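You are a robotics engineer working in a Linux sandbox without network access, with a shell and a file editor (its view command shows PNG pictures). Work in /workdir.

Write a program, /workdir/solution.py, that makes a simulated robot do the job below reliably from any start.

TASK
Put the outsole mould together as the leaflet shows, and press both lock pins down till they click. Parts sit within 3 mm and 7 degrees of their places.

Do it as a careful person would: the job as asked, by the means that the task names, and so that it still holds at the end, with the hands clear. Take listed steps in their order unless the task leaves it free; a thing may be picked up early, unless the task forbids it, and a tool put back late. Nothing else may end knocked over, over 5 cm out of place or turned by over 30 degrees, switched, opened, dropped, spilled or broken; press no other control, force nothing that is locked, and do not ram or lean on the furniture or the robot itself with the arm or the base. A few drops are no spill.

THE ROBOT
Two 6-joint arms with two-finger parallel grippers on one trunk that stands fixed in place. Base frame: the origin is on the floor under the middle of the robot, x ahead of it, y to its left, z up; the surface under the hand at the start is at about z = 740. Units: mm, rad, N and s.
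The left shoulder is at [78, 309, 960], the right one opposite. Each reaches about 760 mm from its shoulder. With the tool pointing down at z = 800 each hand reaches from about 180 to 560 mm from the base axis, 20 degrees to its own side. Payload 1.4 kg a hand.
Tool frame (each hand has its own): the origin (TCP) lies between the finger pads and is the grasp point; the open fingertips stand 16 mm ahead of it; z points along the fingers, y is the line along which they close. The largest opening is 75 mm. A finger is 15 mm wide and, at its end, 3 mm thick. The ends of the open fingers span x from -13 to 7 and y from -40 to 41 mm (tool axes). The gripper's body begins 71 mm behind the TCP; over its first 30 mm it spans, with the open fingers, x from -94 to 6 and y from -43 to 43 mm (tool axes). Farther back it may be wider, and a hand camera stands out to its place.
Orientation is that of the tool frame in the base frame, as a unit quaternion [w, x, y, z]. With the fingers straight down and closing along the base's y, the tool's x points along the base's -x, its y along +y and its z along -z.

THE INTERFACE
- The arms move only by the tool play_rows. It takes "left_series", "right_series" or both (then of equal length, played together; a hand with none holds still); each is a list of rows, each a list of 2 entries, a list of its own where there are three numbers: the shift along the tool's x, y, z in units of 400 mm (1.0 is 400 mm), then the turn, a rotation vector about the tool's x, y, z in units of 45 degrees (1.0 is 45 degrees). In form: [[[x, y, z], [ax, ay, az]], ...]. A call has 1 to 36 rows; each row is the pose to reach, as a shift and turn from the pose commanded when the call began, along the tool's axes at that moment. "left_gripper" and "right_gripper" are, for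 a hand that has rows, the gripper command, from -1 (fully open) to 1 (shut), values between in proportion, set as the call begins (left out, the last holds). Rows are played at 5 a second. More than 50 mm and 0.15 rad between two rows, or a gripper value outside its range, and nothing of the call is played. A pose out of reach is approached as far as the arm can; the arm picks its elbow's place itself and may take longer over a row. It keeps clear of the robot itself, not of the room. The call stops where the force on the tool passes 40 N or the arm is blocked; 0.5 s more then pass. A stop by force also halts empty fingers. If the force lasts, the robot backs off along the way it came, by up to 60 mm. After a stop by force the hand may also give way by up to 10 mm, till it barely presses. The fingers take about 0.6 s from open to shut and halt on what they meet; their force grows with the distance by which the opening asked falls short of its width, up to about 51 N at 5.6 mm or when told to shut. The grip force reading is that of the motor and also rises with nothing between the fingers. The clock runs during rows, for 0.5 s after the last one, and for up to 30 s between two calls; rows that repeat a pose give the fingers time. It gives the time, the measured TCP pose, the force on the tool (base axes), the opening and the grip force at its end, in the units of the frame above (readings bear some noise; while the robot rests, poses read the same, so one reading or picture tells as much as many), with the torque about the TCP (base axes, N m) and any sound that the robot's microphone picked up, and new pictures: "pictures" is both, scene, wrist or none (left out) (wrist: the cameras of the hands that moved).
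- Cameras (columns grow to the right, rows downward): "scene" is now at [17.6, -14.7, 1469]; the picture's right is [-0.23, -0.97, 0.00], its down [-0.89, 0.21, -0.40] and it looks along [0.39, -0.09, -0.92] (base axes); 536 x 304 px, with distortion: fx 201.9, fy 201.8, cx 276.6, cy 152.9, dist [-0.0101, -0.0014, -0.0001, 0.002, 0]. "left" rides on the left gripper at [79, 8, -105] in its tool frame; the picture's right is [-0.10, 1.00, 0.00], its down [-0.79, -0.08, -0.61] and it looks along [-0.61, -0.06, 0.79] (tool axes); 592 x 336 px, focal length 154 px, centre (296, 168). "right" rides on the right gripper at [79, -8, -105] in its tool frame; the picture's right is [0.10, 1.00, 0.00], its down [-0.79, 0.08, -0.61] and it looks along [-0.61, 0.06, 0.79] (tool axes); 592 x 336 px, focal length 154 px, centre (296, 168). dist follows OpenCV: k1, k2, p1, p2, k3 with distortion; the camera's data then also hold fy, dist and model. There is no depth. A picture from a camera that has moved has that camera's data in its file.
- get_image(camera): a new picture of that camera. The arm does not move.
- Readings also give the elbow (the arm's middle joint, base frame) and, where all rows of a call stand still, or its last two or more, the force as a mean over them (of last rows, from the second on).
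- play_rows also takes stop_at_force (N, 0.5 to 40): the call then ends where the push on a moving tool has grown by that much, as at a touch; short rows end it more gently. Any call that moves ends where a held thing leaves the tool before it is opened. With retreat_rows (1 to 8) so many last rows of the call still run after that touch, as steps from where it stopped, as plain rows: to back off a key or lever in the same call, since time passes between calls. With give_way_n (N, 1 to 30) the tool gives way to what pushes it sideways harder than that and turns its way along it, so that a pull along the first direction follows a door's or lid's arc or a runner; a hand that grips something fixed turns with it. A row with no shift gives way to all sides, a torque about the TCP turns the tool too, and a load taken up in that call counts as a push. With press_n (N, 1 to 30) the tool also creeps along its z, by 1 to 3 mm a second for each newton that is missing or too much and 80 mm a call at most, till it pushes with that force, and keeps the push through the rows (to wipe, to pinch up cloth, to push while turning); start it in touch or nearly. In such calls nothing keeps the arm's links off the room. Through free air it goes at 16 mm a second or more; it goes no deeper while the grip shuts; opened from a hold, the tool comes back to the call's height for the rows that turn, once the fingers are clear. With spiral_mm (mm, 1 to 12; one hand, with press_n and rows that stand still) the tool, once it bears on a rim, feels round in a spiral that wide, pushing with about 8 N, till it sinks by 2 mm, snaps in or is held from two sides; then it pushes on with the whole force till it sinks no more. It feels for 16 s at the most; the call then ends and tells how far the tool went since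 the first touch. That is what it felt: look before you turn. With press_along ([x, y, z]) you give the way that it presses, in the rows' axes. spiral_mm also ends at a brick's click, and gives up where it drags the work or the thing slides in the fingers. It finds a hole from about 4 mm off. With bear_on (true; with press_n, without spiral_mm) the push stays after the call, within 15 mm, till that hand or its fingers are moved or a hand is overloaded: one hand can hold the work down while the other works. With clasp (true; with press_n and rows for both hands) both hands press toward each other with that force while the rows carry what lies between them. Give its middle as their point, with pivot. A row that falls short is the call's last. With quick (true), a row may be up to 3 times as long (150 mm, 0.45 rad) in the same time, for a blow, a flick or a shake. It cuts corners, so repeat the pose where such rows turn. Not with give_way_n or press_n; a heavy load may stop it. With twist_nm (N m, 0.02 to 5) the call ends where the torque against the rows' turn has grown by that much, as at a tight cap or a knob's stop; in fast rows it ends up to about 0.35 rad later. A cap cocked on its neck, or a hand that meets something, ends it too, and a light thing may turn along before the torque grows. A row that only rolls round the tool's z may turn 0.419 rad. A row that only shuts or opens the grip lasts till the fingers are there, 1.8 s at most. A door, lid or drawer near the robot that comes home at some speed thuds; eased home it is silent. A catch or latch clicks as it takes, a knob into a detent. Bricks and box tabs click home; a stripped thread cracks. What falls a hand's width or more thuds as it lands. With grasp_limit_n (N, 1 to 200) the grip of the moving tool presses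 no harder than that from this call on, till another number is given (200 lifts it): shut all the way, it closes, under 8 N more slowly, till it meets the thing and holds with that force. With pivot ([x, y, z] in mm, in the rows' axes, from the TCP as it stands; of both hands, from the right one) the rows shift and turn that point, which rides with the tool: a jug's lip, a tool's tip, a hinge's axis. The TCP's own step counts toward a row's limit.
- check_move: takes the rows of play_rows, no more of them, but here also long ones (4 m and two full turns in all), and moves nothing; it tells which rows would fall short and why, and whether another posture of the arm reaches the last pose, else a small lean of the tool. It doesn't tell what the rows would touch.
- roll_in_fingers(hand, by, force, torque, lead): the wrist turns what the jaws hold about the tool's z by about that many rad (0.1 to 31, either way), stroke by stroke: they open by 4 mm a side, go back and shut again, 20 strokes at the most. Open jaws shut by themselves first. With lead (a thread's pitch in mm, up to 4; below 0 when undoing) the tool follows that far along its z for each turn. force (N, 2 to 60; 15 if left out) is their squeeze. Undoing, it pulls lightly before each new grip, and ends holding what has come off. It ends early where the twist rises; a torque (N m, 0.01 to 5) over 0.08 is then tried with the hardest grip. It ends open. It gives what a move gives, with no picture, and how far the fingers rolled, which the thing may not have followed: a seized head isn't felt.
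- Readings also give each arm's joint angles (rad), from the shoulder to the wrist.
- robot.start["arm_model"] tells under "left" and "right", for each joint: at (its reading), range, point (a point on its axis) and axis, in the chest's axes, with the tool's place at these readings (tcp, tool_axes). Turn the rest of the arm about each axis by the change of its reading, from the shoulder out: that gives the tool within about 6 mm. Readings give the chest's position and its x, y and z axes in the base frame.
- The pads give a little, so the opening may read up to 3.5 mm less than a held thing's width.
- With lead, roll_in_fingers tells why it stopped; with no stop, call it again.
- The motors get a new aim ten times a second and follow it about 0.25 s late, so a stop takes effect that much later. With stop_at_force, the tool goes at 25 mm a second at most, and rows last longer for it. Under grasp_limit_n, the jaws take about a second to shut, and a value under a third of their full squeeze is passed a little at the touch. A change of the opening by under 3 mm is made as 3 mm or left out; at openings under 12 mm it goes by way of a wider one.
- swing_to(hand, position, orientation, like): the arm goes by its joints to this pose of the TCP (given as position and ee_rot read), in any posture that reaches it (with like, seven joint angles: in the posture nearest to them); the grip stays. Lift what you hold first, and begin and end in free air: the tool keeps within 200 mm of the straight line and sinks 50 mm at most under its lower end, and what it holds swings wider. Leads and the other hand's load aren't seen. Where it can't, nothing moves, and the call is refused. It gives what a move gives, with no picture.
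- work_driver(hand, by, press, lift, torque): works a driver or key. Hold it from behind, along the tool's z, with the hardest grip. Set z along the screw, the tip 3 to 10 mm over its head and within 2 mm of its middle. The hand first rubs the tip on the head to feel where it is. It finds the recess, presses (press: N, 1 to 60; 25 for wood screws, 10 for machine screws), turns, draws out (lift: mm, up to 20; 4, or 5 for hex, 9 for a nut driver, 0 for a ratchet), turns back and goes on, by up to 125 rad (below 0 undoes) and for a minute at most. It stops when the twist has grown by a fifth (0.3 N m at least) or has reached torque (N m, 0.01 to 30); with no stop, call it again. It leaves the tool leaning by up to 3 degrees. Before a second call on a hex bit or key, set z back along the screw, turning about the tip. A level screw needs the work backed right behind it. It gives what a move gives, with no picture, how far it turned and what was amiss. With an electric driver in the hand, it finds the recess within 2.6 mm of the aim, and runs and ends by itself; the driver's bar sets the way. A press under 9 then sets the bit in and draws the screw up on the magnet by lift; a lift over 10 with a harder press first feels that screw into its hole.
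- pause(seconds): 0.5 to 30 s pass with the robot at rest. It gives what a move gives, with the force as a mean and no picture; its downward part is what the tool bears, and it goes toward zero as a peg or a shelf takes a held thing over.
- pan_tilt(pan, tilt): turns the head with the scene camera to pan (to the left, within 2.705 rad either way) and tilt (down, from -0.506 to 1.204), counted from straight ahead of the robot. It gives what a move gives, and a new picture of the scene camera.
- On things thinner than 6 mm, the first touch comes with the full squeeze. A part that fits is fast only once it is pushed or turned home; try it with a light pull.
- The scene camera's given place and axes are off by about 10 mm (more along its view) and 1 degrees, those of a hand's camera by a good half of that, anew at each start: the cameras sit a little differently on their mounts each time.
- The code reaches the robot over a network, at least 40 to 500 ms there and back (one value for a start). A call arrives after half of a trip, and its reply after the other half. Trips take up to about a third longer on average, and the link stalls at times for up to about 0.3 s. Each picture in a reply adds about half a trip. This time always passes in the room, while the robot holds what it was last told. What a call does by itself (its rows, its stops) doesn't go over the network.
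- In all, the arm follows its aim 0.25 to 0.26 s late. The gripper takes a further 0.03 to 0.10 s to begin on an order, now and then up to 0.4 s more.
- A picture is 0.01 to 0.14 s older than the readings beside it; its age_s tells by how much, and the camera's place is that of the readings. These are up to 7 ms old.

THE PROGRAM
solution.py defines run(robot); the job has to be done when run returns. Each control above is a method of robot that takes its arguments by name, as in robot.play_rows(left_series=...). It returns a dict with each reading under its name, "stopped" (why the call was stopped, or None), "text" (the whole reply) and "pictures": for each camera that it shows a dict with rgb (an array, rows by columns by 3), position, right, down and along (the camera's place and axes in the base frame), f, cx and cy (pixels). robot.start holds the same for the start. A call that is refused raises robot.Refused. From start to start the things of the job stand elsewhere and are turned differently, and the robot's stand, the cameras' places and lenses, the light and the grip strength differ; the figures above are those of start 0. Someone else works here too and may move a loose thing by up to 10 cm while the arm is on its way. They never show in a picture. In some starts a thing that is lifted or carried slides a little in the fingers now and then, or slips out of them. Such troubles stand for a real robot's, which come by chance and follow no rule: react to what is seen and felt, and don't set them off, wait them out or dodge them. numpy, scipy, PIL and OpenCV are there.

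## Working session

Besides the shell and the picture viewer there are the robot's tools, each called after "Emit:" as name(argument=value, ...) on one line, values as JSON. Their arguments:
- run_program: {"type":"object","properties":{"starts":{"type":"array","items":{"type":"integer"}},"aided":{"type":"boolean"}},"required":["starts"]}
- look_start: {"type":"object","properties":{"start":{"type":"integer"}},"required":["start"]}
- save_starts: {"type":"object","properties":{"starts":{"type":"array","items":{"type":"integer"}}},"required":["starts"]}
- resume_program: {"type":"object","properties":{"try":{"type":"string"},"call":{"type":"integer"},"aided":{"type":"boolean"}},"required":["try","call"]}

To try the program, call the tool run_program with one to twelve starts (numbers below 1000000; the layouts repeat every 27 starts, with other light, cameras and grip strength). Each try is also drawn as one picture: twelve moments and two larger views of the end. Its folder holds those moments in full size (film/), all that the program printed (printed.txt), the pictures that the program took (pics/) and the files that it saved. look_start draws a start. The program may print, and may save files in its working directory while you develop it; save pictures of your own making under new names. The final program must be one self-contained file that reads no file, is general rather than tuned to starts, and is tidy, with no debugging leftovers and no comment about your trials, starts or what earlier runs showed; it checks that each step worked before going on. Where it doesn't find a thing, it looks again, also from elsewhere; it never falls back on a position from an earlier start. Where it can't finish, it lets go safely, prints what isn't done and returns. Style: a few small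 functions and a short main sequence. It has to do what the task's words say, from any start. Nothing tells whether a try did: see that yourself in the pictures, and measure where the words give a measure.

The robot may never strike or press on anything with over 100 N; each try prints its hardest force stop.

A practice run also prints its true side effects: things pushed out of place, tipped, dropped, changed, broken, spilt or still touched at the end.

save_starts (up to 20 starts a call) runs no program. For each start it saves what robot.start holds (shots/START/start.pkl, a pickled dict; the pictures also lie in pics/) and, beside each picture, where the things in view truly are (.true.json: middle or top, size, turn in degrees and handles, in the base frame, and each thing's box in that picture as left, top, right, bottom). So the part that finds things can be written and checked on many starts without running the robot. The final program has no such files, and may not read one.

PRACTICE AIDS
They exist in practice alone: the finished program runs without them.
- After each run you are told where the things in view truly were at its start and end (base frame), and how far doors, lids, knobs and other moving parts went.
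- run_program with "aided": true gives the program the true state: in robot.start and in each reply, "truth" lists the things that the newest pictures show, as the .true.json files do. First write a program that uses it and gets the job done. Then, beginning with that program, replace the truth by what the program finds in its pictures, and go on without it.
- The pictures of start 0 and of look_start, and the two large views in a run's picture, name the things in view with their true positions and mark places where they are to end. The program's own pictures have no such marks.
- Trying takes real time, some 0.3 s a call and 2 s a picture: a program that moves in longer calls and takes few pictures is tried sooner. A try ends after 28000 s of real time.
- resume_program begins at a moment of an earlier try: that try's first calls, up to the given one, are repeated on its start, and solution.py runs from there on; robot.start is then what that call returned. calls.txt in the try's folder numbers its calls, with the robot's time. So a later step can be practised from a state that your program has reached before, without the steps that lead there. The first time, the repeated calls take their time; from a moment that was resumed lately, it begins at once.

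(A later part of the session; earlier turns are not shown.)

```bash
cd /workdir && ls && wc -l src/*.py && cat mk.sh && cat dev/full.py
```

```text
__pycache__
an.py
cal1.py
cal2.py
cal3.py
ch.py
core.py
cr.py
d1.txt
d2.txt
dev
dry.py
e.py
ed.py
fing.py
fitbase.py
gp.py
hop.py
kin.py
kk.py
lg.sh
mk.sh
mont.py
ortho.py
par.sh
pics
pl.py
rect.py
replay.py
res.py
res2.py
rp.py
runs
shots
sn.py
solution.py
src
src_bak1
src_bak2
start0
t1.py
t10.py
t11.py
t12.py
t13.py
t14.py
t15.py
t16.py
t17.py
t18.py
t19.py
t2.py
t20.py
t21.py
t22.py
t23.py
t24.py
t25.py
t26.py
t27.py
t3.py
t4.py
t5.py
t6.py
t7.py
t8.py
t9.py
tr.py
trk.py
v
  153 src/10_geometry.py
  176 src/20_shapes.py
  201 src/30_vision.py
  281 src/40_filter.py
  177 src/50_arm.py
  264 src/60_cell.py
  148 src/70_plan.py
  450 src/80_skills.py
   29 src/90_main.py
 1879 total
#!/bin/bash
cd /workdir; cat src/*.py dev/hook.py "$@" > solution.py; python3 -m py_compile solution.py
main=real_run
```

```bash
cd /workdir && cat src/10_geometry.py src/20_shapes.py
```

```text
"""Assembles the outsole mould as its leaflet shows and presses both lock pins home.

All places are in the mould's frame: the origin lies on the table under the middle of the base,
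x runs from heel to toe, y away from the robot and z up. Units are mm and rad.

The hand cameras are the only measure of place. Known shapes are fitted to the edges in every
picture, and one Kalman filter keeps both the parts' poses and the errors of each arm.
"""
import collections
import contextlib
import functools
import itertools
import math

import cv2
import numpy as np
from scipy.interpolate import CubicSpline
from scipy.spatial.transform import Rotation

DEG = math.pi / 180
UP = np.array([0.0, 0.0, 1.0])
norm = np.linalg.norm


class Trouble(Exception):
    """A step did not work."""


# ---------------------------------------------------------------- geometry

def rot_x(a):
    c, s = math.cos(a), math.sin(a)
    return np.array([[1, 0, 0], [0, c, -s], [0, s, c]])


def rot_y(a):
    c, s = math.cos(a), math.sin(a)
    return np.array([[c, 0, s], [0, 1, 0], [-s, 0, c]])


def rot_z(a):
    c, s = math.cos(a), math.sin(a)
    return np.array([[c, -s, 0], [s, c, 0], [0, 0, 1]])


def rotation(vector):
    return cv2.Rodrigues(np.array(vector, float))[0]


def rotation_vector(matrix):
    return Rotation.from_matrix(matrix).as_rotvec()


def pose(place=(0, 0, 0), axes=np.eye(3)):
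    matrix = np.eye(4)
    matrix[:3, :3], matrix[:3, 3] = axes, place
    return matrix


def inverse(matrix):
    return pose(-matrix[:3, :3].T @ matrix[:3, 3], matrix[:3, :3].T)


def moved(matrix, points):
    return np.asarray(points) @ matrix[:3, :3].T + matrix[:3, 3]


def nudged(matrix, twist):
    """The pose shifted by twist[:3] and turned about its own origin by twist[3:]."""
    return pose(matrix[:3, 3] + twist[:3], rotation(twist[3:]) @ matrix[:3, :3])


def twist_between(start, end):
    return np.r_[end[:3, 3] - start[:3, 3], rotation_vector(end[:3, :3] @ start[:3, :3].T)]


def carried_twist(frame, other):
    """The matrix that gives the twist of another frame which rides on the first."""
    matrix = np.eye(6)
    matrix[:3, 3:] = np.cross(np.eye(3), other[:3, 3] - frame[:3, 3]).T
    return matrix


def raised(matrix, height):
    return pose(UP * height) @ matrix


def heading(matrix, axis=0):
    return math.atan2(matrix[1, axis], matrix[0, axis])


def wrapped(angle):
    return (angle + math.pi) % (2 * math.pi) - math.pi


def unit(vectors):
    return vectors / np.maximum(norm(vectors, axis=-1, keepdims=True), 1e-9)


def hand_axes(yaw, pitch):
    """Fingers down, closing level, and leaning by pitch towards the heading yaw."""
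    return rot_z(yaw) @ rot_y(-pitch) @ np.diag([-1.0, 1.0, -1.0])


# ---------------------------------------------------------------- arm kinematics

JOINTS = [(rot_z, 2, (20, 0, 0)), (rot_y, 1, (0, 0, 264)), (rot_y, 1, (245, 0, 60)),
          (rot_y, 1, (74, 0, 0)), (rot_z, 2, (35.3, 0, 0)), (rot_x, 0, (131, 0, -44))]
FLANGE = rot_y(90 * DEG)
JOINT_LOW = np.array([-1.5, -0.3, -1.15, -1.535, -1.535, -2.059])
JOINT_HIGH = np.array([1.5, 2.059, 1.483, 1.535, 1.535, 2.059])


def chain(angles):
    """The tool's pose from the shoulder, and each joint's axis and a point on it."""
    place, axes, pivots, spindles = np.zeros(3), np.eye(3), [], []
    for angle, (turn, axis, link) in zip(angles, JOINTS):
        pivots.append(place)
        spindles.append(axes[:, axis])
        axes = axes @ turn(angle)
        place = place + axes @ link
    return pose(place, axes @ FLANGE), np.array(spindles), np.array(pivots)


def jacobian(angles):
    tool, spindles, pivots = chain(angles)
    return np.vstack([np.cross(spindles, tool[:3, 3] - pivots).T, spindles.T])


def joint_angles(tools):
    """The joint angles for tool poses given from the shoulder; the arm is stretched if they are too far."""
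    x, y, up = np.moveaxis(tools[..., :3, 3] - tools[..., :3, :3] @ (44, 0, 166.3), -1, 0)
    swing, axes = np.arctan2(y, x), tools[..., :3, :3] @ FLANGE.T
    cos, sin = np.cos(swing)[..., None], np.sin(swing)[..., None]
    ahead, across = cos * axes[..., 0, :] + sin * axes[..., 1, :], cos * axes[..., 1, :] - sin * axes[..., 0, :]
    dip = np.arctan2(-axes[..., 2, 0], ahead[..., 0])
    out, up = np.hypot(x, y) - 20 - 74 * np.cos(dip), up + 74 * np.sin(dip)
    forearm = math.hypot(245, 60)
    cosine = (out ** 2 + up ** 2 - 264 ** 2 - forearm ** 2) / (2 * 264 * forearm)
    bend = np.arccos(np.clip(cosine, -1, 1))
    shoulder = np.arctan2(out, up) - np.arctan2(forearm * np.sin(bend), 264 + forearm * cosine)
    elbow = bend - math.atan2(245, 60)
    return np.stack([swing, shoulder, elbow, dip - shoulder - elbow, np.arcsin(np.clip(across[..., 0], -1, 1)),
                     np.arctan2(-across[..., 2], across[..., 1])], -1)


def gravity_torques(angles):
    """Roughly what the arm's own weight asks of each joint, in N m."""
    tool, spindles, pivots = chain(angles)
    centres = np.vstack([(pivots[1:4] + pivots[2:5]) / 2, pivots[4], moved(tool, (-35, 0, -90))])
    weights = np.array([14.4, 9.6, 4.6, 3.9, 7.8])[:, None] * -UP / 1000
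    return np.array([0] + [np.cross(centres[j - 1:] - pivots[j], weights[j - 1:]).sum(0) @ spindles[j]
                           for j in range(1, 6)])


# ---------------------------------------------------------------- shapes

def circle(radius, x=0.0, y=0.0):
    angles = np.linspace(0, 2 * math.pi, int(12 + 1.5 * radius), endpoint=False)
    radius /= math.cos(angles[1] / 2)
    return np.c_[x + radius * np.cos(angles), y + radius * np.sin(angles)]


def rectangle(length, width, x=0.0, y=0.0):
    return np.array([[-1, -1], [1, -1], [1, 1], [-1, 1]]) * (length / 2, width / 2) + (x, y)


def subdivided(outline, step):
    ends = np.roll(outline, -1, 0)
    return np.vstack([np.linspace(a, b, int(norm(b - a) / step) + 1, endpoint=False)
                      for a, b in zip(outline, ends)])


class Prism:
    """An upright slab: a counter-clockwise outline with holes, between two heights.

    tone names its colour, and shows tells whether its whole silhouette or only its top stands out.
    """

    def __init__(self, outline, bottom, top, tone, holes=(), shows='silhouette'):
        self.outline = subdivided(outline, 5)
        self.holes = [subdivided(hole[::-1], 5) for hole in holes]
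        self.bottom, self.top, self.tone, self.shows = bottom, top, tone, shows
        self.corner = outline.min(0) - 4
        solid = np.zeros(np.ceil((outline.max(0) + 4 - self.corner) * 4).astype(int)[::-1], np.uint8)
        loops = [np.round((loop - self.corner) * 64).astype(np.int32) for loop in [outline, *holes]]
        cv2.fillPoly(solid, loops, 1, shift=4)
        self.volume = solid.sum() / 16 * (top - bottom)
        self.field = (cv2.distanceTransform(1 - solid, cv2.DIST_L2, 5)
                      - cv2.distanceTransform(solid, cv2.DIST_L2, 5)) / 4

    def distance(self, points):
        """How far the points lie outside the slab; below zero inside it."""
        cells = (points[..., :2] - self.corner) * 4
        inside = np.clip(cells, 0, np.array(self.field.shape[::-1]) - 1)
        column, row = np.moveaxis(np.round(inside).astype(int), -1, 0)
        beside = self.field[row, column] + norm(cells - inside, axis=-1) / 4
        over = np.maximum(points[..., 2] - self.top, self.bottom - points[..., 2])
        return np.where(np.minimum(beside, over) > 0, np.hypot(beside, over), np.maximum(beside, over))

    def hides(self, points, eye):
        """Which of the points this slab hides from the eye."""
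        rays = eye - points
        low = np.r_[self.outline.min(0), self.bottom]
        high = np.r_[self.outline.max(0), self.top]
        crossings = (np.array([low, high])[:, None] - points) / np.where(np.abs(rays) < 1e-6, 1e-6, rays)
        enter, leave = np.maximum(crossings.min(0).max(1), 0), np.minimum(crossings.max(0).min(1), 1)
        hidden = enter < leave
        steps = np.linspace(enter[hidden], leave[hidden], 14)[1:-1, :, None]
        hidden[hidden] = (self.distance(points[hidden] + steps * rays[hidden]) < -0.7).any(0)
        return hidden

    def edges(self, eye):
        """Points on the edges that the eye may see, with each edge's direction and outer side."""
        found = []
        for loop in [self.outline] + self.holes * int(eye[2] > self.top):
            ends = np.roll(loop, -1, 0)
            middles, along = (loop + ends) / 2, np.c_[unit(ends - loop), np.zeros(len(loop))]
            outward = np.cross(along, UP)
            facing = ((eye[:2] - middles) * outward[:, :2]).sum(1) > 0
            top = np.hstack([middles, np.full((len(loop), 1), self.top), along, outward])
            if loop is not self.outline:
                found.append(np.c_[top, np.ones(len(top))])
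                continue
            if self.shows == 'top':
                rim = top[np.full(len(top), eye[2] > self.top)]
            else:
                top[:, 8] = 1
                bottom = np.hstack([middles, np.full((len(loop), 1), self.bottom), along, outward - UP])
                corners = np.flatnonzero(facing != np.roll(facing, 1))
                sides = [[*loop[k], z, *UP, *(outward[k] + outward[k - 1])] for k in corners
                         for z in np.arange(self.bottom + 1.5, self.top - 1, 3)]
                rim = np.vstack([top[facing != (eye[2] > self.top)], bottom[facing != (eye[2] < self.bottom)],
                                 np.reshape(sides, (-1, 9))])
            found.append(np.c_[rim, np.zeros(len(rim))])
        return np.vstack(found)


def corner_points(prisms):
    return np.vstack([np.c_[prism.outline, np.full(len(prism.outline), z)]
                      for prism in prisms for z in (prism.bottom, prism.top)])


SOLE = np.array([
    (-75.8, 0), (-74.5, -7.5), (-70, -14.7), (-61.7, -20), (-50, -22.2), (-35, -21.8), (-20, -21.2),
    (-5, -22.3), (10, -25.8), (25, -29.7), (38, -30.8), (50, -30), (60, -27), (70, -19), (74.7, -10.8),
    (75.8, -3.3), (74.7, 4), (70, 13), (60, 22), (50, 27), (40, 29.5), (30, 30.3), (18.3, 29.7),
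    (5, 27.3), (-10, 24.3), (-25, 23), (-35, 22.4), (-45, 22.6), (-55, 21.8), (-63.3, 18.8), (-70, 14.2),
    (-74.2, 7.5)])


def sole(grown):
    """The pocket's outline, grown by a margin."""
    loop = np.vstack([SOLE, SOLE[0]])
    lengths = np.r_[0, np.cumsum(norm(np.diff(loop, axis=0), axis=1))]
    curve = CubicSpline(lengths, loop, bc_type='periodic')
    steps = np.linspace(0, lengths[-1], 110, endpoint=False)
    return curve(steps) + grown * unit(curve(steps, 1))[:, ::-1] * (1, -1)


def cut(outline, start, end):
    """The part of an outline between two values of x."""
    for limit, side in ((start, 1), (end, -1)):
        kept = []
        for a, b in zip(outline, np.roll(outline, -1, 0)):
            if side * (a[0] - limit) >= 0:
                kept.append(a)
            if (a[0] - limit) * (b[0] - limit) < 0:
                kept.append(a + (b - a) * (limit - a[0]) / (b[0] - a[0]))
        outline = np.array(kept)
    return outline


def eared_sole():
    """The outline of frame and lid: the sole with an ear for the pins at each end."""
    rim, ear = sole(7.4), 12.6
    angles = np.linspace(-90, 90, 11) * DEG
    tip = np.c_[120 + ear * np.cos(angles), ear * np.sin(angles)]
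    near = cut(rim[:, ::-1], -99, -ear)[:, ::-1]
    far = cut(rim[:, ::-1], ear, 99)[:, ::-1]
    near, far = np.roll(near, -near[:, 0].argmin(), 0), np.roll(far, -far[:, 0].argmax(), 0)
    return np.vstack([near, tip, far, -tip])


BASE_TOP, POCKET_FLOOR, LID_TOP, RACK_TOP = 28, 23, 58, 34
GUIDE_X, LOCK_X, STAMP_X, BUSH_X, VENT_X = 94.8, 119.9, -10.8, -36.5, (-66.8, 58)
PLATE_X = {'heel': (-75, -30.2), 'arch': (-29.3, 7.3), 'ball': (8.2, 41.6), 'toe': (42.5, 75)}
RACK_SEATS = {'vent': (-129, -95), 'bush': (-55,), 'guide pin': (79, 119)}


def plate(name, holes=()):
    outline = cut(sole(-0.9), *PLATE_X[name])
    return Prism(outline - (np.mean(PLATE_X[name]), 0), 0, 14, 'green', holes)


PIN_HOLES = [circle(radius, side * x) for radius, x in ((5, GUIDE_X), (4, LOCK_X)) for side in (-1, 1)]
LID_HOLES = [circle(5.3, BUSH_X)] + [circle(3.6, x) for x in VENT_X]
SHAPES = {
    'base': [Prism(rectangle(300, 120), POCKET_FLOOR, BASE_TOP, 'pale', PIN_HOLES + [sole(0)], 'top'),
             Prism(rectangle(300, 120), 0, POCKET_FLOOR, None, PIN_HOLES + [circle(6.3, STAMP_X)])],
    'stamp': [Prism(circle(5.6), 0, 21, 'yellow')],
    'heel': [plate('heel'), Prism(circle(2.4), 16, 24, None), Prism(circle(5), 14, 16, None)],
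    'arch': [plate('arch', [circle(6.8)])],
    'ball': [plate('ball')],
    'toe': [plate('toe')],
    'filler': [Prism(circle(12), 0, 10, 'brown', [circle(3.2)])],
    'frame': [Prism(eared_sole(), 0, 22, 'pale', PIN_HOLES + [sole(0)], 'top')],
    'lid': [Prism(eared_sole(), 0, 8, 'pale', PIN_HOLES + LID_HOLES, 'top'),
            Prism(rectangle(36, 12.5, 4.2), 8, 30, 'dark')],
    'rack': [Prism(rectangle(300, 36), 0, RACK_TOP, 'brown', [circle(4, -9), circle(4, 37)])],
    'leaflet foot': [Prism(rectangle(425, 16, y=8), 0, 0.1, 'paper', shows='top')],
    'leaflet': [Prism(rectangle(430, 290, y=145), -150, 0, None)],
    'robot': [Prism(rectangle(40, 1100, x=148), 0, 1000, None)],
    'next workplace': [Prism(rectangle(200, 600), 0, 45, None)],
    'guide pin': [Prism(circle(4.9), 0, 55, 'steel')],
    'vent': [Prism(circle(6.5), 7, 19.5, 'copper'), Prism(circle(3.1), 0.5, 7, 'copper')],
    'bush': [Prism(circle(12), 7, 25.5, 'yellow'), Prism(circle(4.8), 0.5, 7, 'yellow')],
    'lock pin': [Prism(circle(10), 45, 60, 'red'), Prism(circle(3.4), 2, 45, 'steel')],
}
SHAPES['stocked rack'] = SHAPES['rack'] + [Prism(circle(12, *RACK_SEATS['bush']), RACK_TOP, RACK_TOP + 18.5, 'yellow')]
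ROUND = ('stamp', 'filler', 'guide pin', 'vent', 'bush', 'lock pin')


def rests(name):
    """The ways in which a part may lie on the table, with its most telling prism over the origin."""
    prisms = SHAPES[name]
    radius = prisms[0].outline[0, 0]
    lying = pose((-(prisms[0].bottom + prisms[0].top) / 2, 0, radius), rot_y(90 * DEG))
    return [pose()] * (name not in ('lock pin',)) + [lying] * (name in ROUND and name != 'filler')
```

```bash
cd /workdir && cat src/30_vision.py src/40_filter.py
```

```text
# ---------------------------------------------------------------- pictures

FINGER_RIDGE = np.array([(6.9, 3.05, 14), (7, 7.4, -11), (7.3, 23.7, -50)])
FINGER_BACK = np.array([(-12.8, 0.92, 13), (-42.6, 0.92, -34)])
FINGER_END = np.array([(6.9, 0.9, 16.1), (6.9, 1.8, 16.1)])
FINGER_OUTLINE = np.array([*FINGER_END, *FINGER_RIDGE, (9, 24, -72), (-55, 0, -56), *FINGER_BACK[::-1]])
BODY_FRONT = np.array([(7, -52, -56), (7, 52, -56), (25, 62, -95), (25, -62, -95)])
BODY = np.array(list(itertools.product((-94, 25), (-52, 52), (-62, -160))))
GREYS = ('pale', 'paper', 'steel')


def finger_points(points, width, side):
    return (np.asarray(points, float) + (0, width / 2, 0)) * (1, side, 1)


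def ramp(values, low, high):
    return np.clip((values - low) / (high - low), 0, 1).astype(np.float32)


def sampled(image, pixels):
    pixels = np.float32(pixels)
    return cv2.remap(image, pixels[..., 0], pixels[..., 1], cv2.INTER_CUBIC, borderMode=cv2.BORDER_REPLICATE)


def hidden(points, eye, things):
    """Which of the points one of the things hides from the eye."""
    covered, rays = np.zeros(len(points), bool), unit(points - eye)
    for thing in things:
        back = inverse(thing.where())
        near = norm(np.cross(rays, moved(thing.where(), thing.middle) - eye), axis=1) < norm(thing.extent)
        for prism in thing.prisms if near.any() else ():
            covered[near] |= prism.hides(moved(back, points[near]), moved(back, eye))
    return covered


class View:
    """A picture from a hand's camera, with its colours judged against the table's."""

    def __init__(self, arm, picture):
        self.arm, self.focal = arm, picture['f']
        self.centre = np.array([picture['cx'], picture['cy']]) - 0.5
        self.rgb = cv2.GaussianBlur(np.float32(picture['rgb']), (0, 0), 0.6)
        self.size = np.array(self.rgb.shape[1::-1])
        self.place()
        logs = np.log(self.rgb + 6)
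        colour = np.dstack([logs[..., 0] - logs[..., 1], logs[..., 1] - logs[..., 2], logs[..., 1]])
        warm, yellow, light = np.moveaxis(colour - self.table_colour(colour), -1, 0)
        lit = ramp(light, -2.0, -1.4)
        self.tones = {
            'green': ramp(-warm, 0.15, 0.45),
            'pale': ramp(-yellow - warm, 0.08, 0.25) * ramp(warm, -0.4, -0.25) * lit,
            'paper': ramp(-yellow - warm, 0.04, 0.12) * ramp(light, -0.5, -0.25),
            'steel': ramp(-yellow - warm, 0, 0.2) * ramp(warm, -0.4, -0.25),
            'yellow': ramp(yellow, 0.15, 0.5) * ramp(yellow - warm, 0, 0.25),
            'brown': ramp(warm + yellow, 0.08, 0.24) * ramp(warm, 0.03, 0.1) * ramp(yellow - warm, -0.6, -0.3) * lit,
            'copper': ramp(warm, 0.25, 0.45),
            'red': ramp(warm - yellow, 0.4, 0.9),
            'dark': 1 - ramp(light, -1.3, -0.6)}

    def place(self):
        """Takes over the filter's present idea of the camera's pose."""
        self.tool, self.mount = self.arm.tool(), self.arm.mount()
        self.camera = self.tool @ self.mount
        mask = np.zeros(self.size[::-1], np.uint8)
        for arm in (self.arm, self.arm.other):
            fingers = [finger_points(FINGER_OUTLINE, arm.width, side) for side in (-1, 1)]
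            for part in fingers + [BODY_FRONT if arm is self.arm else BODY]:
                corners = moved(arm.tool(), part)
                if arm is self.arm:
                    cv2.fillPoly(mask, [np.int32(np.round(self.pixels(corners)))], 1)
                elif moved(inverse(self.camera), corners)[:, 2].min() > 20:
                    cv2.fillPoly(mask, [cv2.convexHull(np.int32(np.round(self.pixels(corners))))], 1)
        self.open = cv2.dilate(mask, np.ones((5, 5), np.uint8)) == 0

    def table_colour(self, colour):
        """The commonest colour where the table should be; its hue is kept from picture to picture."""
        rows, columns = np.mgrid[4:self.size[1]:6, 4:self.size[0]:6]
        spots = self.on_level(np.dstack([columns, rows]), 0)
        seen = colour[rows, columns][self.open[rows, columns] & (np.abs(spots[..., 0] + 80) < 450)
                                     & (np.abs(spots[..., 1] + 40) < 190)]
        hue = self.arm.table_hue
        if hue is None:
            hue = np.median(seen[seen[:, 2] > np.percentile(seen[:, 2], 40), :2], 0)
        alike = seen[norm(seen[:, :2] - hue, axis=1) < 0.08]
        if len(alike) > 150:
            self.arm.table_hue = np.median(alike[:, :2], 0)
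            self.arm.table_light = np.percentile(alike[:, 2], 65)
        return np.float32([*self.arm.table_hue, self.arm.table_light])

    def pixels(self, points):
        local = moved(inverse(self.camera), points)
        return local[..., :2] / np.maximum(local[..., 2:], 1) * self.focal + self.centre

    def on_level(self, pixels, height):
        """Where the rays through the pixels meet the level plane at this height."""
        rays = np.concatenate([(pixels - self.centre) / self.focal, np.ones_like(pixels[..., :1])], -1)
        rays = rays @ self.camera[:3, :3].T
        return self.camera[:3, 3] + rays * (height - self.camera[2, 3]) / np.minimum(rays[..., 2:], -0.01)

    def inside(self, pixels):
        return ((pixels > 3) & (pixels < self.size - 4)).all(-1)

    def shows(self, points):
        """Which points lie in the picture and are not behind the gripper."""
        pixels = self.pixels(points)
        shown = self.inside(pixels)
        shown[shown] = self.open[tuple(np.int32(np.round(pixels[shown])).T[::-1])]
        return shown

    def edge_offsets(self, pixels, normals, tone, spread):
        """How far along each normal the likeliest edge lies, and how clear it is (0 to 1).

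        tone is the colour expected on the inner side, or None for an edge of any colours.
        """
        reach = min(2.5 * spread.max() + 1, 16)
        steps = np.arange(-reach - 2, reach + 2.01, 0.5)
        lines = pixels[:, None] + normals[:, None] * steps[:, None]
        colours = sampled(self.rgb, lines)
        rise = norm(colours[:, 2:] - colours[:, :-2], axis=2)
        level = (norm(colours[:, :-6], axis=2) + norm(colours[:, 6:], axis=2)) / 2 + 30
        before, here, after = rise[:, 1:-3], rise[:, 2:-2], rise[:, 3:-1]
        clear = ramp(here / level, 0.02, 0.16 if tone in ('', 'pale', 'paper', 'dark') else 0.07) * (here >= before) * (here > after)
        if tone not in ('', 'steel'):
            tones = sampled(self.tones[tone], lines)
            clear = clear * ramp(tones[:, :-6] - tones[:, 6:], -0.05 if tone in GREYS else 0.05, 0.3)
        steps = steps[3:-3]
        best = (clear * np.sqrt(here) * np.exp(-0.5 * (steps / spread[:, None]) ** 2)).argmax(1)
        before, here, after, clear = (a[np.arange(len(best)), best] for a in (before, here, after, clear))
        fine = 0.25 * (before - after) / np.minimum(before - 2 * here + after, -1e-6)
        return steps[best] + np.clip(fine, -0.5, 0.5), clear * (np.abs(steps[best]) < 2.5 * spread + 1)

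    def plan_view(self, tone, middle, radius, height, step, known):
        """A tone on a level square seen from above: 1 where it is, -1 where not, 0 where unseen or known."""
        marks = 2 * self.tones[tone] - 1
        for thing in known:
            corners = moved(thing.where(), thing.corners)
            corners = corners[moved(inverse(self.camera), corners)[:, 2] > 15]
            if len(corners) and (tone in GREYS or thing.prisms[0].tone not in GREYS):
                hull = cv2.convexHull(np.int32(np.round(self.pixels(corners))))
                cv2.fillPoly(marks, [hull], 0)
                cv2.polylines(marks, [hull], True, 0, 4)
        offsets = np.arange(-round(radius / step), round(radius / step) + 1) * step
        points = np.stack(np.broadcast_arrays(middle[0] + offsets, middle[1] + offsets[:, None], height), -1)
        plan = sampled(marks, self.pixels(points)) * self.shows(points)
        if radius < 150:
            plan[plan < 0] *= ~hidden(points[plan < 0], self.camera[:3, 3], known)
        return plan

    def shadow(self, points, height):
        """Where the points appear in a plan view at this height."""
        eye = self.camera[:3, 3]
        return (eye + (points - eye) * (height - eye[2]) / np.minimum(points[:, 2:] - eye[2], -5))[:, :2]

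    def stencil(self, prisms, where, spot, radius, step):
        """Weights that add up to 1 over a plan view about the spot in which just these prisms stand out."""
        side = 2 * round(radius / step) + 1
        mask = np.zeros((side, side), np.uint8)

        def cells(loop, z):
            flat = self.shadow(moved(where, np.c_[loop, np.full(len(loop), z)]), spot[2])
            return np.int32(np.round(((flat - spot[:2]) / step + side // 2) * 16))

        for prism in prisms:
            loops = [cells(prism.outline, prism.top)]
            if prism.shows == 'silhouette':
                loops = [cv2.convexHull(np.vstack(loops + [cells(prism.outline, prism.bottom)]))]
            elif prism.bottom == 0:
                loops += [cells(hole, prism.top) for hole in prism.holes]
            cv2.fillPoly(mask, loops, 1, shift=4)
        brush = cv2.getStructuringElement(cv2.MORPH_ELLIPSE, (7, 7))
        outer, inner = cv2.dilate(mask, brush) - mask, mask - cv2.erode(mask, brush, iterations=2)
        return np.float32(inner / max(inner.sum(), 1) - outer / max(outer.sum(), 1)) / 2

    def search(self, name, guess, spot, radius, turns, known=(), more_views=()):
        """The best match for each turn of a guess about a spot, shifted within a radius; best first."""
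        prisms = [prism for prism in SHAPES[name] if prism.tone]
        corners = moved(guess, corner_points(prisms))
        spot = np.array([*spot[:2], moved(guess, UP * prisms[0].top)[2]])
        margin = norm(self.shadow(corners, spot[2]) - spot[:2], axis=1).max() * 1.1 + 12
        step = 2.0 if margin > 120 else 1.0
        margin = round(min(margin, 250) / step) * step
        tones = {prism.tone: [like for like in prisms if like.tone == prism.tone] for prism in prisms}
        plans = [np.mean([view.plan_view(tone, spot, radius + margin, spot[2], step, known)
                          for view in (self, *more_views)], 0) for tone in tones]
        found = []
        for turn in turns:
            where = pose(spot, rot_z(turn)) @ pose(-spot) @ guess
            scores = sum(share * cv2.matchTemplate(plan, self.stencil(alike, where, spot, margin, step), cv2.TM_CCORR)
                         for share, alike, plan in zip((1,) if len(tones) == 1 else (0.7, 0.3), tones.values(), plans))
            _, score, _, cell = cv2.minMaxLoc(scores)
            found.append((score, pose([*(np.array(cell) - len(scores) // 2) * step, 0]) @ where))
        return sorted(found, key=lambda match: -match[0])

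    def blobs(self, tone, known):
        """Area and middle of the patches of a tone on the table that the known things do not explain."""
        plan = np.uint8(self.plan_view(tone, (0, 0), 500, 8, 2, known) > 0.1)
        _, _, stats, middles = cv2.connectedComponentsWithStats(plan)
        return [(4 * area, middle) for area, middle in zip(stats[1:, 4], 2 * middles[1:] - 500)
                if area > 10 and abs(middle[1]) < 275]


# ---------------------------------------------------------------- what is where

ARM_ERRORS = {
    'stand': np.array([100, 100, 2.5, 0.4 * DEG, 0.4 * DEG, 1 * DEG]),
    'offset': np.array([1.5, 2, 2, 2.5, 2.5, 2.5]) * DEG,
    'sag': np.array([0, 0.08, 0.15, 0.4, 0.4, 0.4]) * DEG,
    'play': np.array([0.05, 0.03, 0.03, 0.05, 0.05, 0.05]) * DEG,
    'lash': np.array([0, 0, 0, 0.08, 0.08, 0.08]) * DEG,
    'wobble': np.array([0.1, 0.08, 0.08, 0.15, 0.15, 0.15]) * DEG,
    'mount': np.array([6, 6, 8, 0.5 * DEG, 0.5 * DEG, 0.5 * DEG])}
USUAL_ERRORS = {
    'sag': np.array([0, 0.02, 0.04, 0.35, 0.45, 0.3]) * DEG,
    'play': np.array([-0.15, -0.02, 0, -0.03, -0.04, -0.03]) * DEG,
    'lash': np.array([0, 0, 0, 0.09, 0.08, 0.08]) * DEG}
# How far the outline of a thing may be shifted and swollen in one picture (pixels), and its size be off (mm²).
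OUTLINE_ERRORS = np.array([0.16, 0.16, 1.4, 70])
TABLE_HEIGHT = 740
ALUMINIUM = 2.65e-5  # N per mm³


def matched(misfits, clear):
    """How well each edge of a thing was found; its outline as a whole may have swollen or shrunk a little."""
    swelling = np.clip(misfits @ clear / (clear.sum() + 4), -0.8, 0.8)
    return clear * (np.abs(misfits - swelling) < 1)


class ArmModel:
    """Where an arm's tool and camera truly are, given its joint readings."""

    def __init__(self, name, reading):
        self.name, self.side = name, 1 if name == 'left' else -1
        self.shoulder = pose((60, 300 * self.side, 960))
        self.stand = pose((0, -520, -TABLE_HEIGHT), rot_z(90 * DEG)) @ self.shoulder
        self.errors = {key: np.zeros(6) + USUAL_ERRORS.get(key, 0) for key in ARM_ERRORS}
        self.table_hue = self.table_light = self.angles = self.load = self.other = None
        self.direction, self.travel = np.zeros(6), np.zeros(6)
        self.read(reading)

    def read(self, reading):
        j, mirror = reading[self.name + '_joint angles'], -self.side
        angles = np.array([mirror * j[0], j[1], j[3] - 90 * DEG, j[4], mirror * (90 * DEG - j[5]), mirror * j[6]])
        if self.angles is not None:
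            self.direction = np.clip(self.direction + (angles - self.angles) / (0.2 * DEG), -1, 1)
            self.travel += np.abs(angles - self.angles)
        self.angles, self.width = angles, reading[self.name + '_width']

    def causes(self, angles):
        """What each kind of joint error is proportional to."""
        load = gravity_torques(angles)
        return {'offset': 1, 'sag': load, 'play': self.direction, 'lash': np.tanh(load / 0.08), 'wobble': 1}

    def bias(self, angles):
        return sum(self.errors[key] * cause for key, cause in self.causes(angles).items())

    def root(self):
        return nudged(self.stand, self.errors['stand'])

    def tool(self, angles=None):
        angles = self.angles if angles is None else angles
        return self.root() @ chain(angles + self.bias(angles))[0]

    def mount(self):
        along, right = np.array([-0.609, -0.06 * self.side, 0.791]), np.array([-0.098 * self.side, 0.995, 0])
        axes = Rotation.from_matrix(np.c_[right, np.cross(along, right), along]).as_matrix()
        return nudged(pose((79.3, 7.8 * self.side, -105.4), axes), self.errors['mount'])


class Thing:
    """A part on the table or in the mould; while it is held, its pose is counted from the tool."""

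    def __init__(self, name, where):
        self.name, self.prisms, self.pose, self.holder = name, SHAPES[name], where, None
        self.corners = corner_points(self.prisms)
        self.middle = (self.corners.max(0) + self.corners.min(0)) / 2
        self.extent = self.corners.max(0) - self.middle
        self.weight = ALUMINIUM * sum(prism.volume for prism in self.prisms)

    def where(self):
        return self.holder.tool() @ self.pose if self.holder else self.pose


class World:
    """A Kalman filter over the arms' errors and the things' poses, fed with edges in pictures."""

    def __init__(self, arms):
        self.arms, self.things, self.slots, self.covariance = arms, [], {}, np.zeros((0, 0))
        for arm, other in zip(arms, arms[::-1]):
            arm.other = other
            for key, spread in ARM_ERRORS.items():
                self.doubt((arm, key), spread)
        self.base = self.add('base', pose(), np.zeros(6))

    def doubt(self, key, spread, afresh=False):
        """Adds uncertainty to an entry of the filter, or starts the entry afresh."""
        if key not in self.slots:
            self.slots[key] = slice(len(self.covariance), len(self.covariance) + len(spread))
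            self.covariance = np.pad(self.covariance, (0, len(spread)))
        slot = self.slots[key]
        if afresh:
            self.covariance[slot, :] = self.covariance[:, slot] = 0
        self.covariance[slot, slot] += np.diag(np.square(spread)) if np.ndim(spread) == 1 else spread @ spread.T

    def add(self, name, where, spread):
        self.things.append(Thing(name, where))
        self.doubt(self.things[-1], spread)
        return self.things[-1]

    def remove(self, thing):
        gone = self.slots.pop(thing)
        self.things.remove(thing)
        self.covariance = np.delete(np.delete(self.covariance, gone, 0), gone, 1)
        self.slots = {key: slice(6 * k, 6 * k + 6) for k, key in enumerate(self.slots)}

    def shift(self, change):
        for key, slot in self.slots.items():
            if isinstance(key, Thing):
                key.pose = nudged(key.pose, change[slot]) if change[slot].any() else key.pose
            else:
                key[0].errors[key[1]] += change[slot]

    def age(self, arm):
        """Lets the arm's wobble drift by as much as its joints have moved."""
        kept = np.exp(-0.06 - arm.travel.sum() / 2 - arm.travel / (0.05, 0.4, 0.4, 0.4, 0.2, 0.2))
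        slot = self.slots[arm, 'wobble']
        self.covariance[slot, :] *= kept[:, None]
        self.covariance[:, slot] *= kept
        arm.errors['wobble'] *= kept
        self.doubt((arm, 'wobble'), ARM_ERRORS['wobble'] * np.sqrt(1 - kept ** 2))
        arm.travel = np.zeros(6)

    def tool_rates(self, arm):
        """The tool's twist for each entry of the filter."""
        rates, root = np.zeros((6, len(self.covariance))), arm.root()
        joints = np.kron(np.eye(2), root[:3, :3]) @ jacobian(arm.angles + arm.bias(arm.angles))
        for key, cause in arm.causes(arm.angles).items():
            rates[:, self.slots[arm, key]] = joints * cause
        rates[:, self.slots[arm, 'stand']] = carried_twist(root, arm.tool())
        return rates

    def hand_over(self, thing, arm):
        """Counts a thing's pose from this arm's tool from now on, or from the mould if arm is None."""
        tool, where, slot = (arm or thing.holder).tool(), thing.where(), self.slots[thing]
        rates = carried_twist(tool, where) @ self.tool_rates(arm or thing.holder)
        turn, change = np.kron(np.eye(2), tool[:3, :3]), np.eye(len(self.covariance))
        change[slot] = turn.T @ (change[slot] - rates) if arm else turn @ change[slot] + rates
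        self.covariance = change @ self.covariance @ change.T
        (arm or thing.holder).load = thing if arm else None
        thing.holder, thing.pose = arm, inverse(tool) @ where if arm else where

    def visible_edges(self, view, thing):
        """Rows of point, direction and outer side for the thing's edges in view, and their tones.

        A plate's outline against another plate is left out, and at the pocket's rim its top edge stands in for it.
        """
        where, eye = thing.where(), view.camera[:3, 3]
        rows, tones = [], []
        for prism in thing.prisms:
            if prism.tone:
                edges = prism.edges(moved(inverse(where), eye))
                rows.append(edges[:, :9])
                tones += ['' if hole else prism.tone for hole in edges[:, 9]]
        rows, tones = np.vstack(rows).reshape(-1, 3, 3) @ where[:3, :3].T, np.array(tones, str)
        rows[:, 0] += where[:3, 3]
        seen = np.ones(len(rows), bool)
        if thing.name in PLATE_X:
            sunk = self.base.prisms[0].distance(rows[:, 0]) < 2.5
            rows[sunk, 0] += thing.prisms[0].top * where[:3, 2]
            tones[sunk] = ''
            plates = [other for other in self.things if other is not thing and other.name in PLATE_X]
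            seen = sunk | ~hidden(3 * rows[:, 0] - 2 * eye, eye, plates)
        seen &= view.shows(rows[:, 0])
        seen[seen] = ~hidden(rows[seen, 0], eye, self.things)
        return rows[seen], tones[seen]

    @staticmethod
    def finger_edges(view):
        rows = []
        for side in (-1, 1):
            for line, outward in ((FINGER_RIDGE, (0.3, side, 0.5)), (FINGER_BACK, (-1, -side, 0.5)),
                                  (FINGER_END, (1, 0, 1))):
                line = finger_points(line, view.arm.width, side)
                for a, b in zip(line, line[1:]):
                    count = int(norm(b - a) / 6) + 3
                    rows += [(a + (b - a) * (k + 0.5) / count, unit(b - a), outward) for k in range(count)]
        rows = np.array(rows) @ view.tool[:3, :3].T
        rows[:, 0] += view.tool[:3, 3]
        return rows, np.full(len(rows), 'dark')

    def edge_rates(self, view, thing, rows):
        """Each edge's pixel, and how far it moves for each outline error and each entry of the filter."""
        points, along, outward = rows.transpose(1, 0, 2)
        arm, axes, rays = view.arm, view.camera[:3, :3], points - view.camera[:3, 3]
        planes = np.cross(along, rays)
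        planes *= np.sign((planes * outward).sum(1))[:, None] / norm(planes @ axes[:, :2], axis=1)[:, None]
        pixels, normals = view.pixels(points), planes @ axes[:, :2]
        gain = planes * view.focal / (rays @ axes[:, 2:])

        def about(frame, axes=np.eye(4)):
            return np.hstack([gain, np.cross(points - frame[:3, 3], gain)]) @ np.kron(np.eye(2), axes[:3, :3])

        holder = thing.holder if thing else arm
        rates = np.zeros((len(points), len(self.covariance)))
        if holder is not arm:
            rates -= about(view.tool) @ self.tool_rates(arm)
            if holder:
                rates += about(holder.tool()) @ self.tool_rates(holder)
        if thing:
            rates[:, self.slots[thing]] += about(thing.where(), holder.tool() if holder else np.eye(4))
        rates[:, self.slots[arm, 'mount']] -= about(view.camera, view.tool)
        farther = (moved(thing.where(), thing.middle) - view.camera[:3, 3]) / thing.extent.max() ** 2 if thing else 0 * UP
        return pixels, np.c_[normals, np.ones(len(points)), gain @ farther], rates

    def measure(self, view, thing, covariance, narrowing):
        """Looks for a thing's edges near their expected places; None stands for the fingers."""
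        rows, tones = self.visible_edges(view, thing) if thing else self.finger_edges(view)
        pixels, normals, rates = self.edge_rates(view, thing, rows)
        spread = np.clip(np.sqrt(np.abs((rates @ covariance * rates).sum(1))) * narrowing, 0.9, 6)
        offsets, clear = np.zeros((2, len(rows)))
        for tone in set(tones):
            k = tones == tone
            offsets[k], clear[k] = view.edge_offsets(pixels[k], normals[k, :2], tone, spread[k])
        return rates, normals, offsets, clear, spread

    def observe(self, view, things, hint=None, least=-1):
        """Fits the things to the picture; gives the share of each one's edges that was found (-1: unseen).

        hint is an entry of the filter and a change to it from which the fit begins. The fit is taken
        back if the share of all edges is under least, and the second result tells whether it was kept.
        """
        prior, total = self.covariance, np.zeros(len(self.covariance))
        if hint:
            total[self.slots[hint[0]]] = hint[1]
            self.shift(total)
            view.place()
        for narrowing in (1.3, 0.7, 0.35, 0.15, 0):
            measured = [self.measure(view, thing, prior, narrowing) for thing in things]
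            step = np.zeros(len(prior))
            for round_ in range(3):
                weight, pull = np.zeros_like(prior), np.zeros(len(prior))
                for rates, normals, offsets, clear, spread in measured:
                    misfit = (offsets - rates @ step) / (spread * (1.5, 0.8, 0.6)[round_])
                    shares = clear / (1 + misfit ** 2) / spread * min(2, 120 / (len(clear) + 1))
                    both = np.c_[rates, normals, offsets]
                    sums = both.T @ (both * shares[:, None])
                    own = slice(len(prior), -1)
                    sums -= sums[:, own] @ np.linalg.solve(sums[own, own] + np.diag(OUTLINE_ERRORS ** -2.0), sums[own])
                    weight += sums[:len(prior), :len(prior)]
                    pull += sums[:len(prior), -1]
                posterior = np.linalg.solve(np.eye(len(prior)) + prior @ weight, prior)
                step = posterior @ (pull + weight @ total) - total
            self.shift(step)
            total += step
            view.place()
        found = [matched(offsets - rates @ step, clear) for rates, _, offsets, clear, _ in measured]
        kept = sum(map(sum, found)) > least * sum(map(len, found))
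        if kept:
            self.covariance = (posterior + posterior.T) / 2
        else:
            self.shift(-total)
            view.place()
        return [edges.mean() if len(edges) > 8 else -1 for edges in found], kept

    def find_fingers(self, view):
        """Learns how the camera sits on its mount from where the fingers stand in the picture."""
        rows, _ = self.finger_edges(view)
        normals = self.edge_rates(view, None, rows)[1][:, :2]
        shifts = np.mgrid[-18:19:2, -18:19:2, -22:23:2].reshape(3, -1).T
        pixels = view.pixels(rows[:, 0] - (shifts @ view.tool[:3, :3].T)[:, None])
        light = np.log(view.rgb[..., 1] + 10)
        contrast = np.clip(sampled(light, pixels + 2.5 * normals) - sampled(light, pixels - 2.5 * normals), -0.5, 0.5)
        hint = (view.arm, 'mount'), np.r_[shifts[contrast.sum(1).argmax()], 0, 0, 0]
        return self.observe(view, [None], hint)[0][0]

    def find_base(self, view):
        """Ties the arm to the mould by the base in the picture; tells whether it was found."""
        found = view.search('base', pose(), (0, 0), 160, np.arange(-12, 13, 3) * DEG)[0][1]
        root = view.arm.root()
        hint = (view.arm, 'stand'), twist_between(root, inverse(found) @ root)
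        return self.observe(view, [self.base], hint, least=0.55)[0][0] >= 0.55
```

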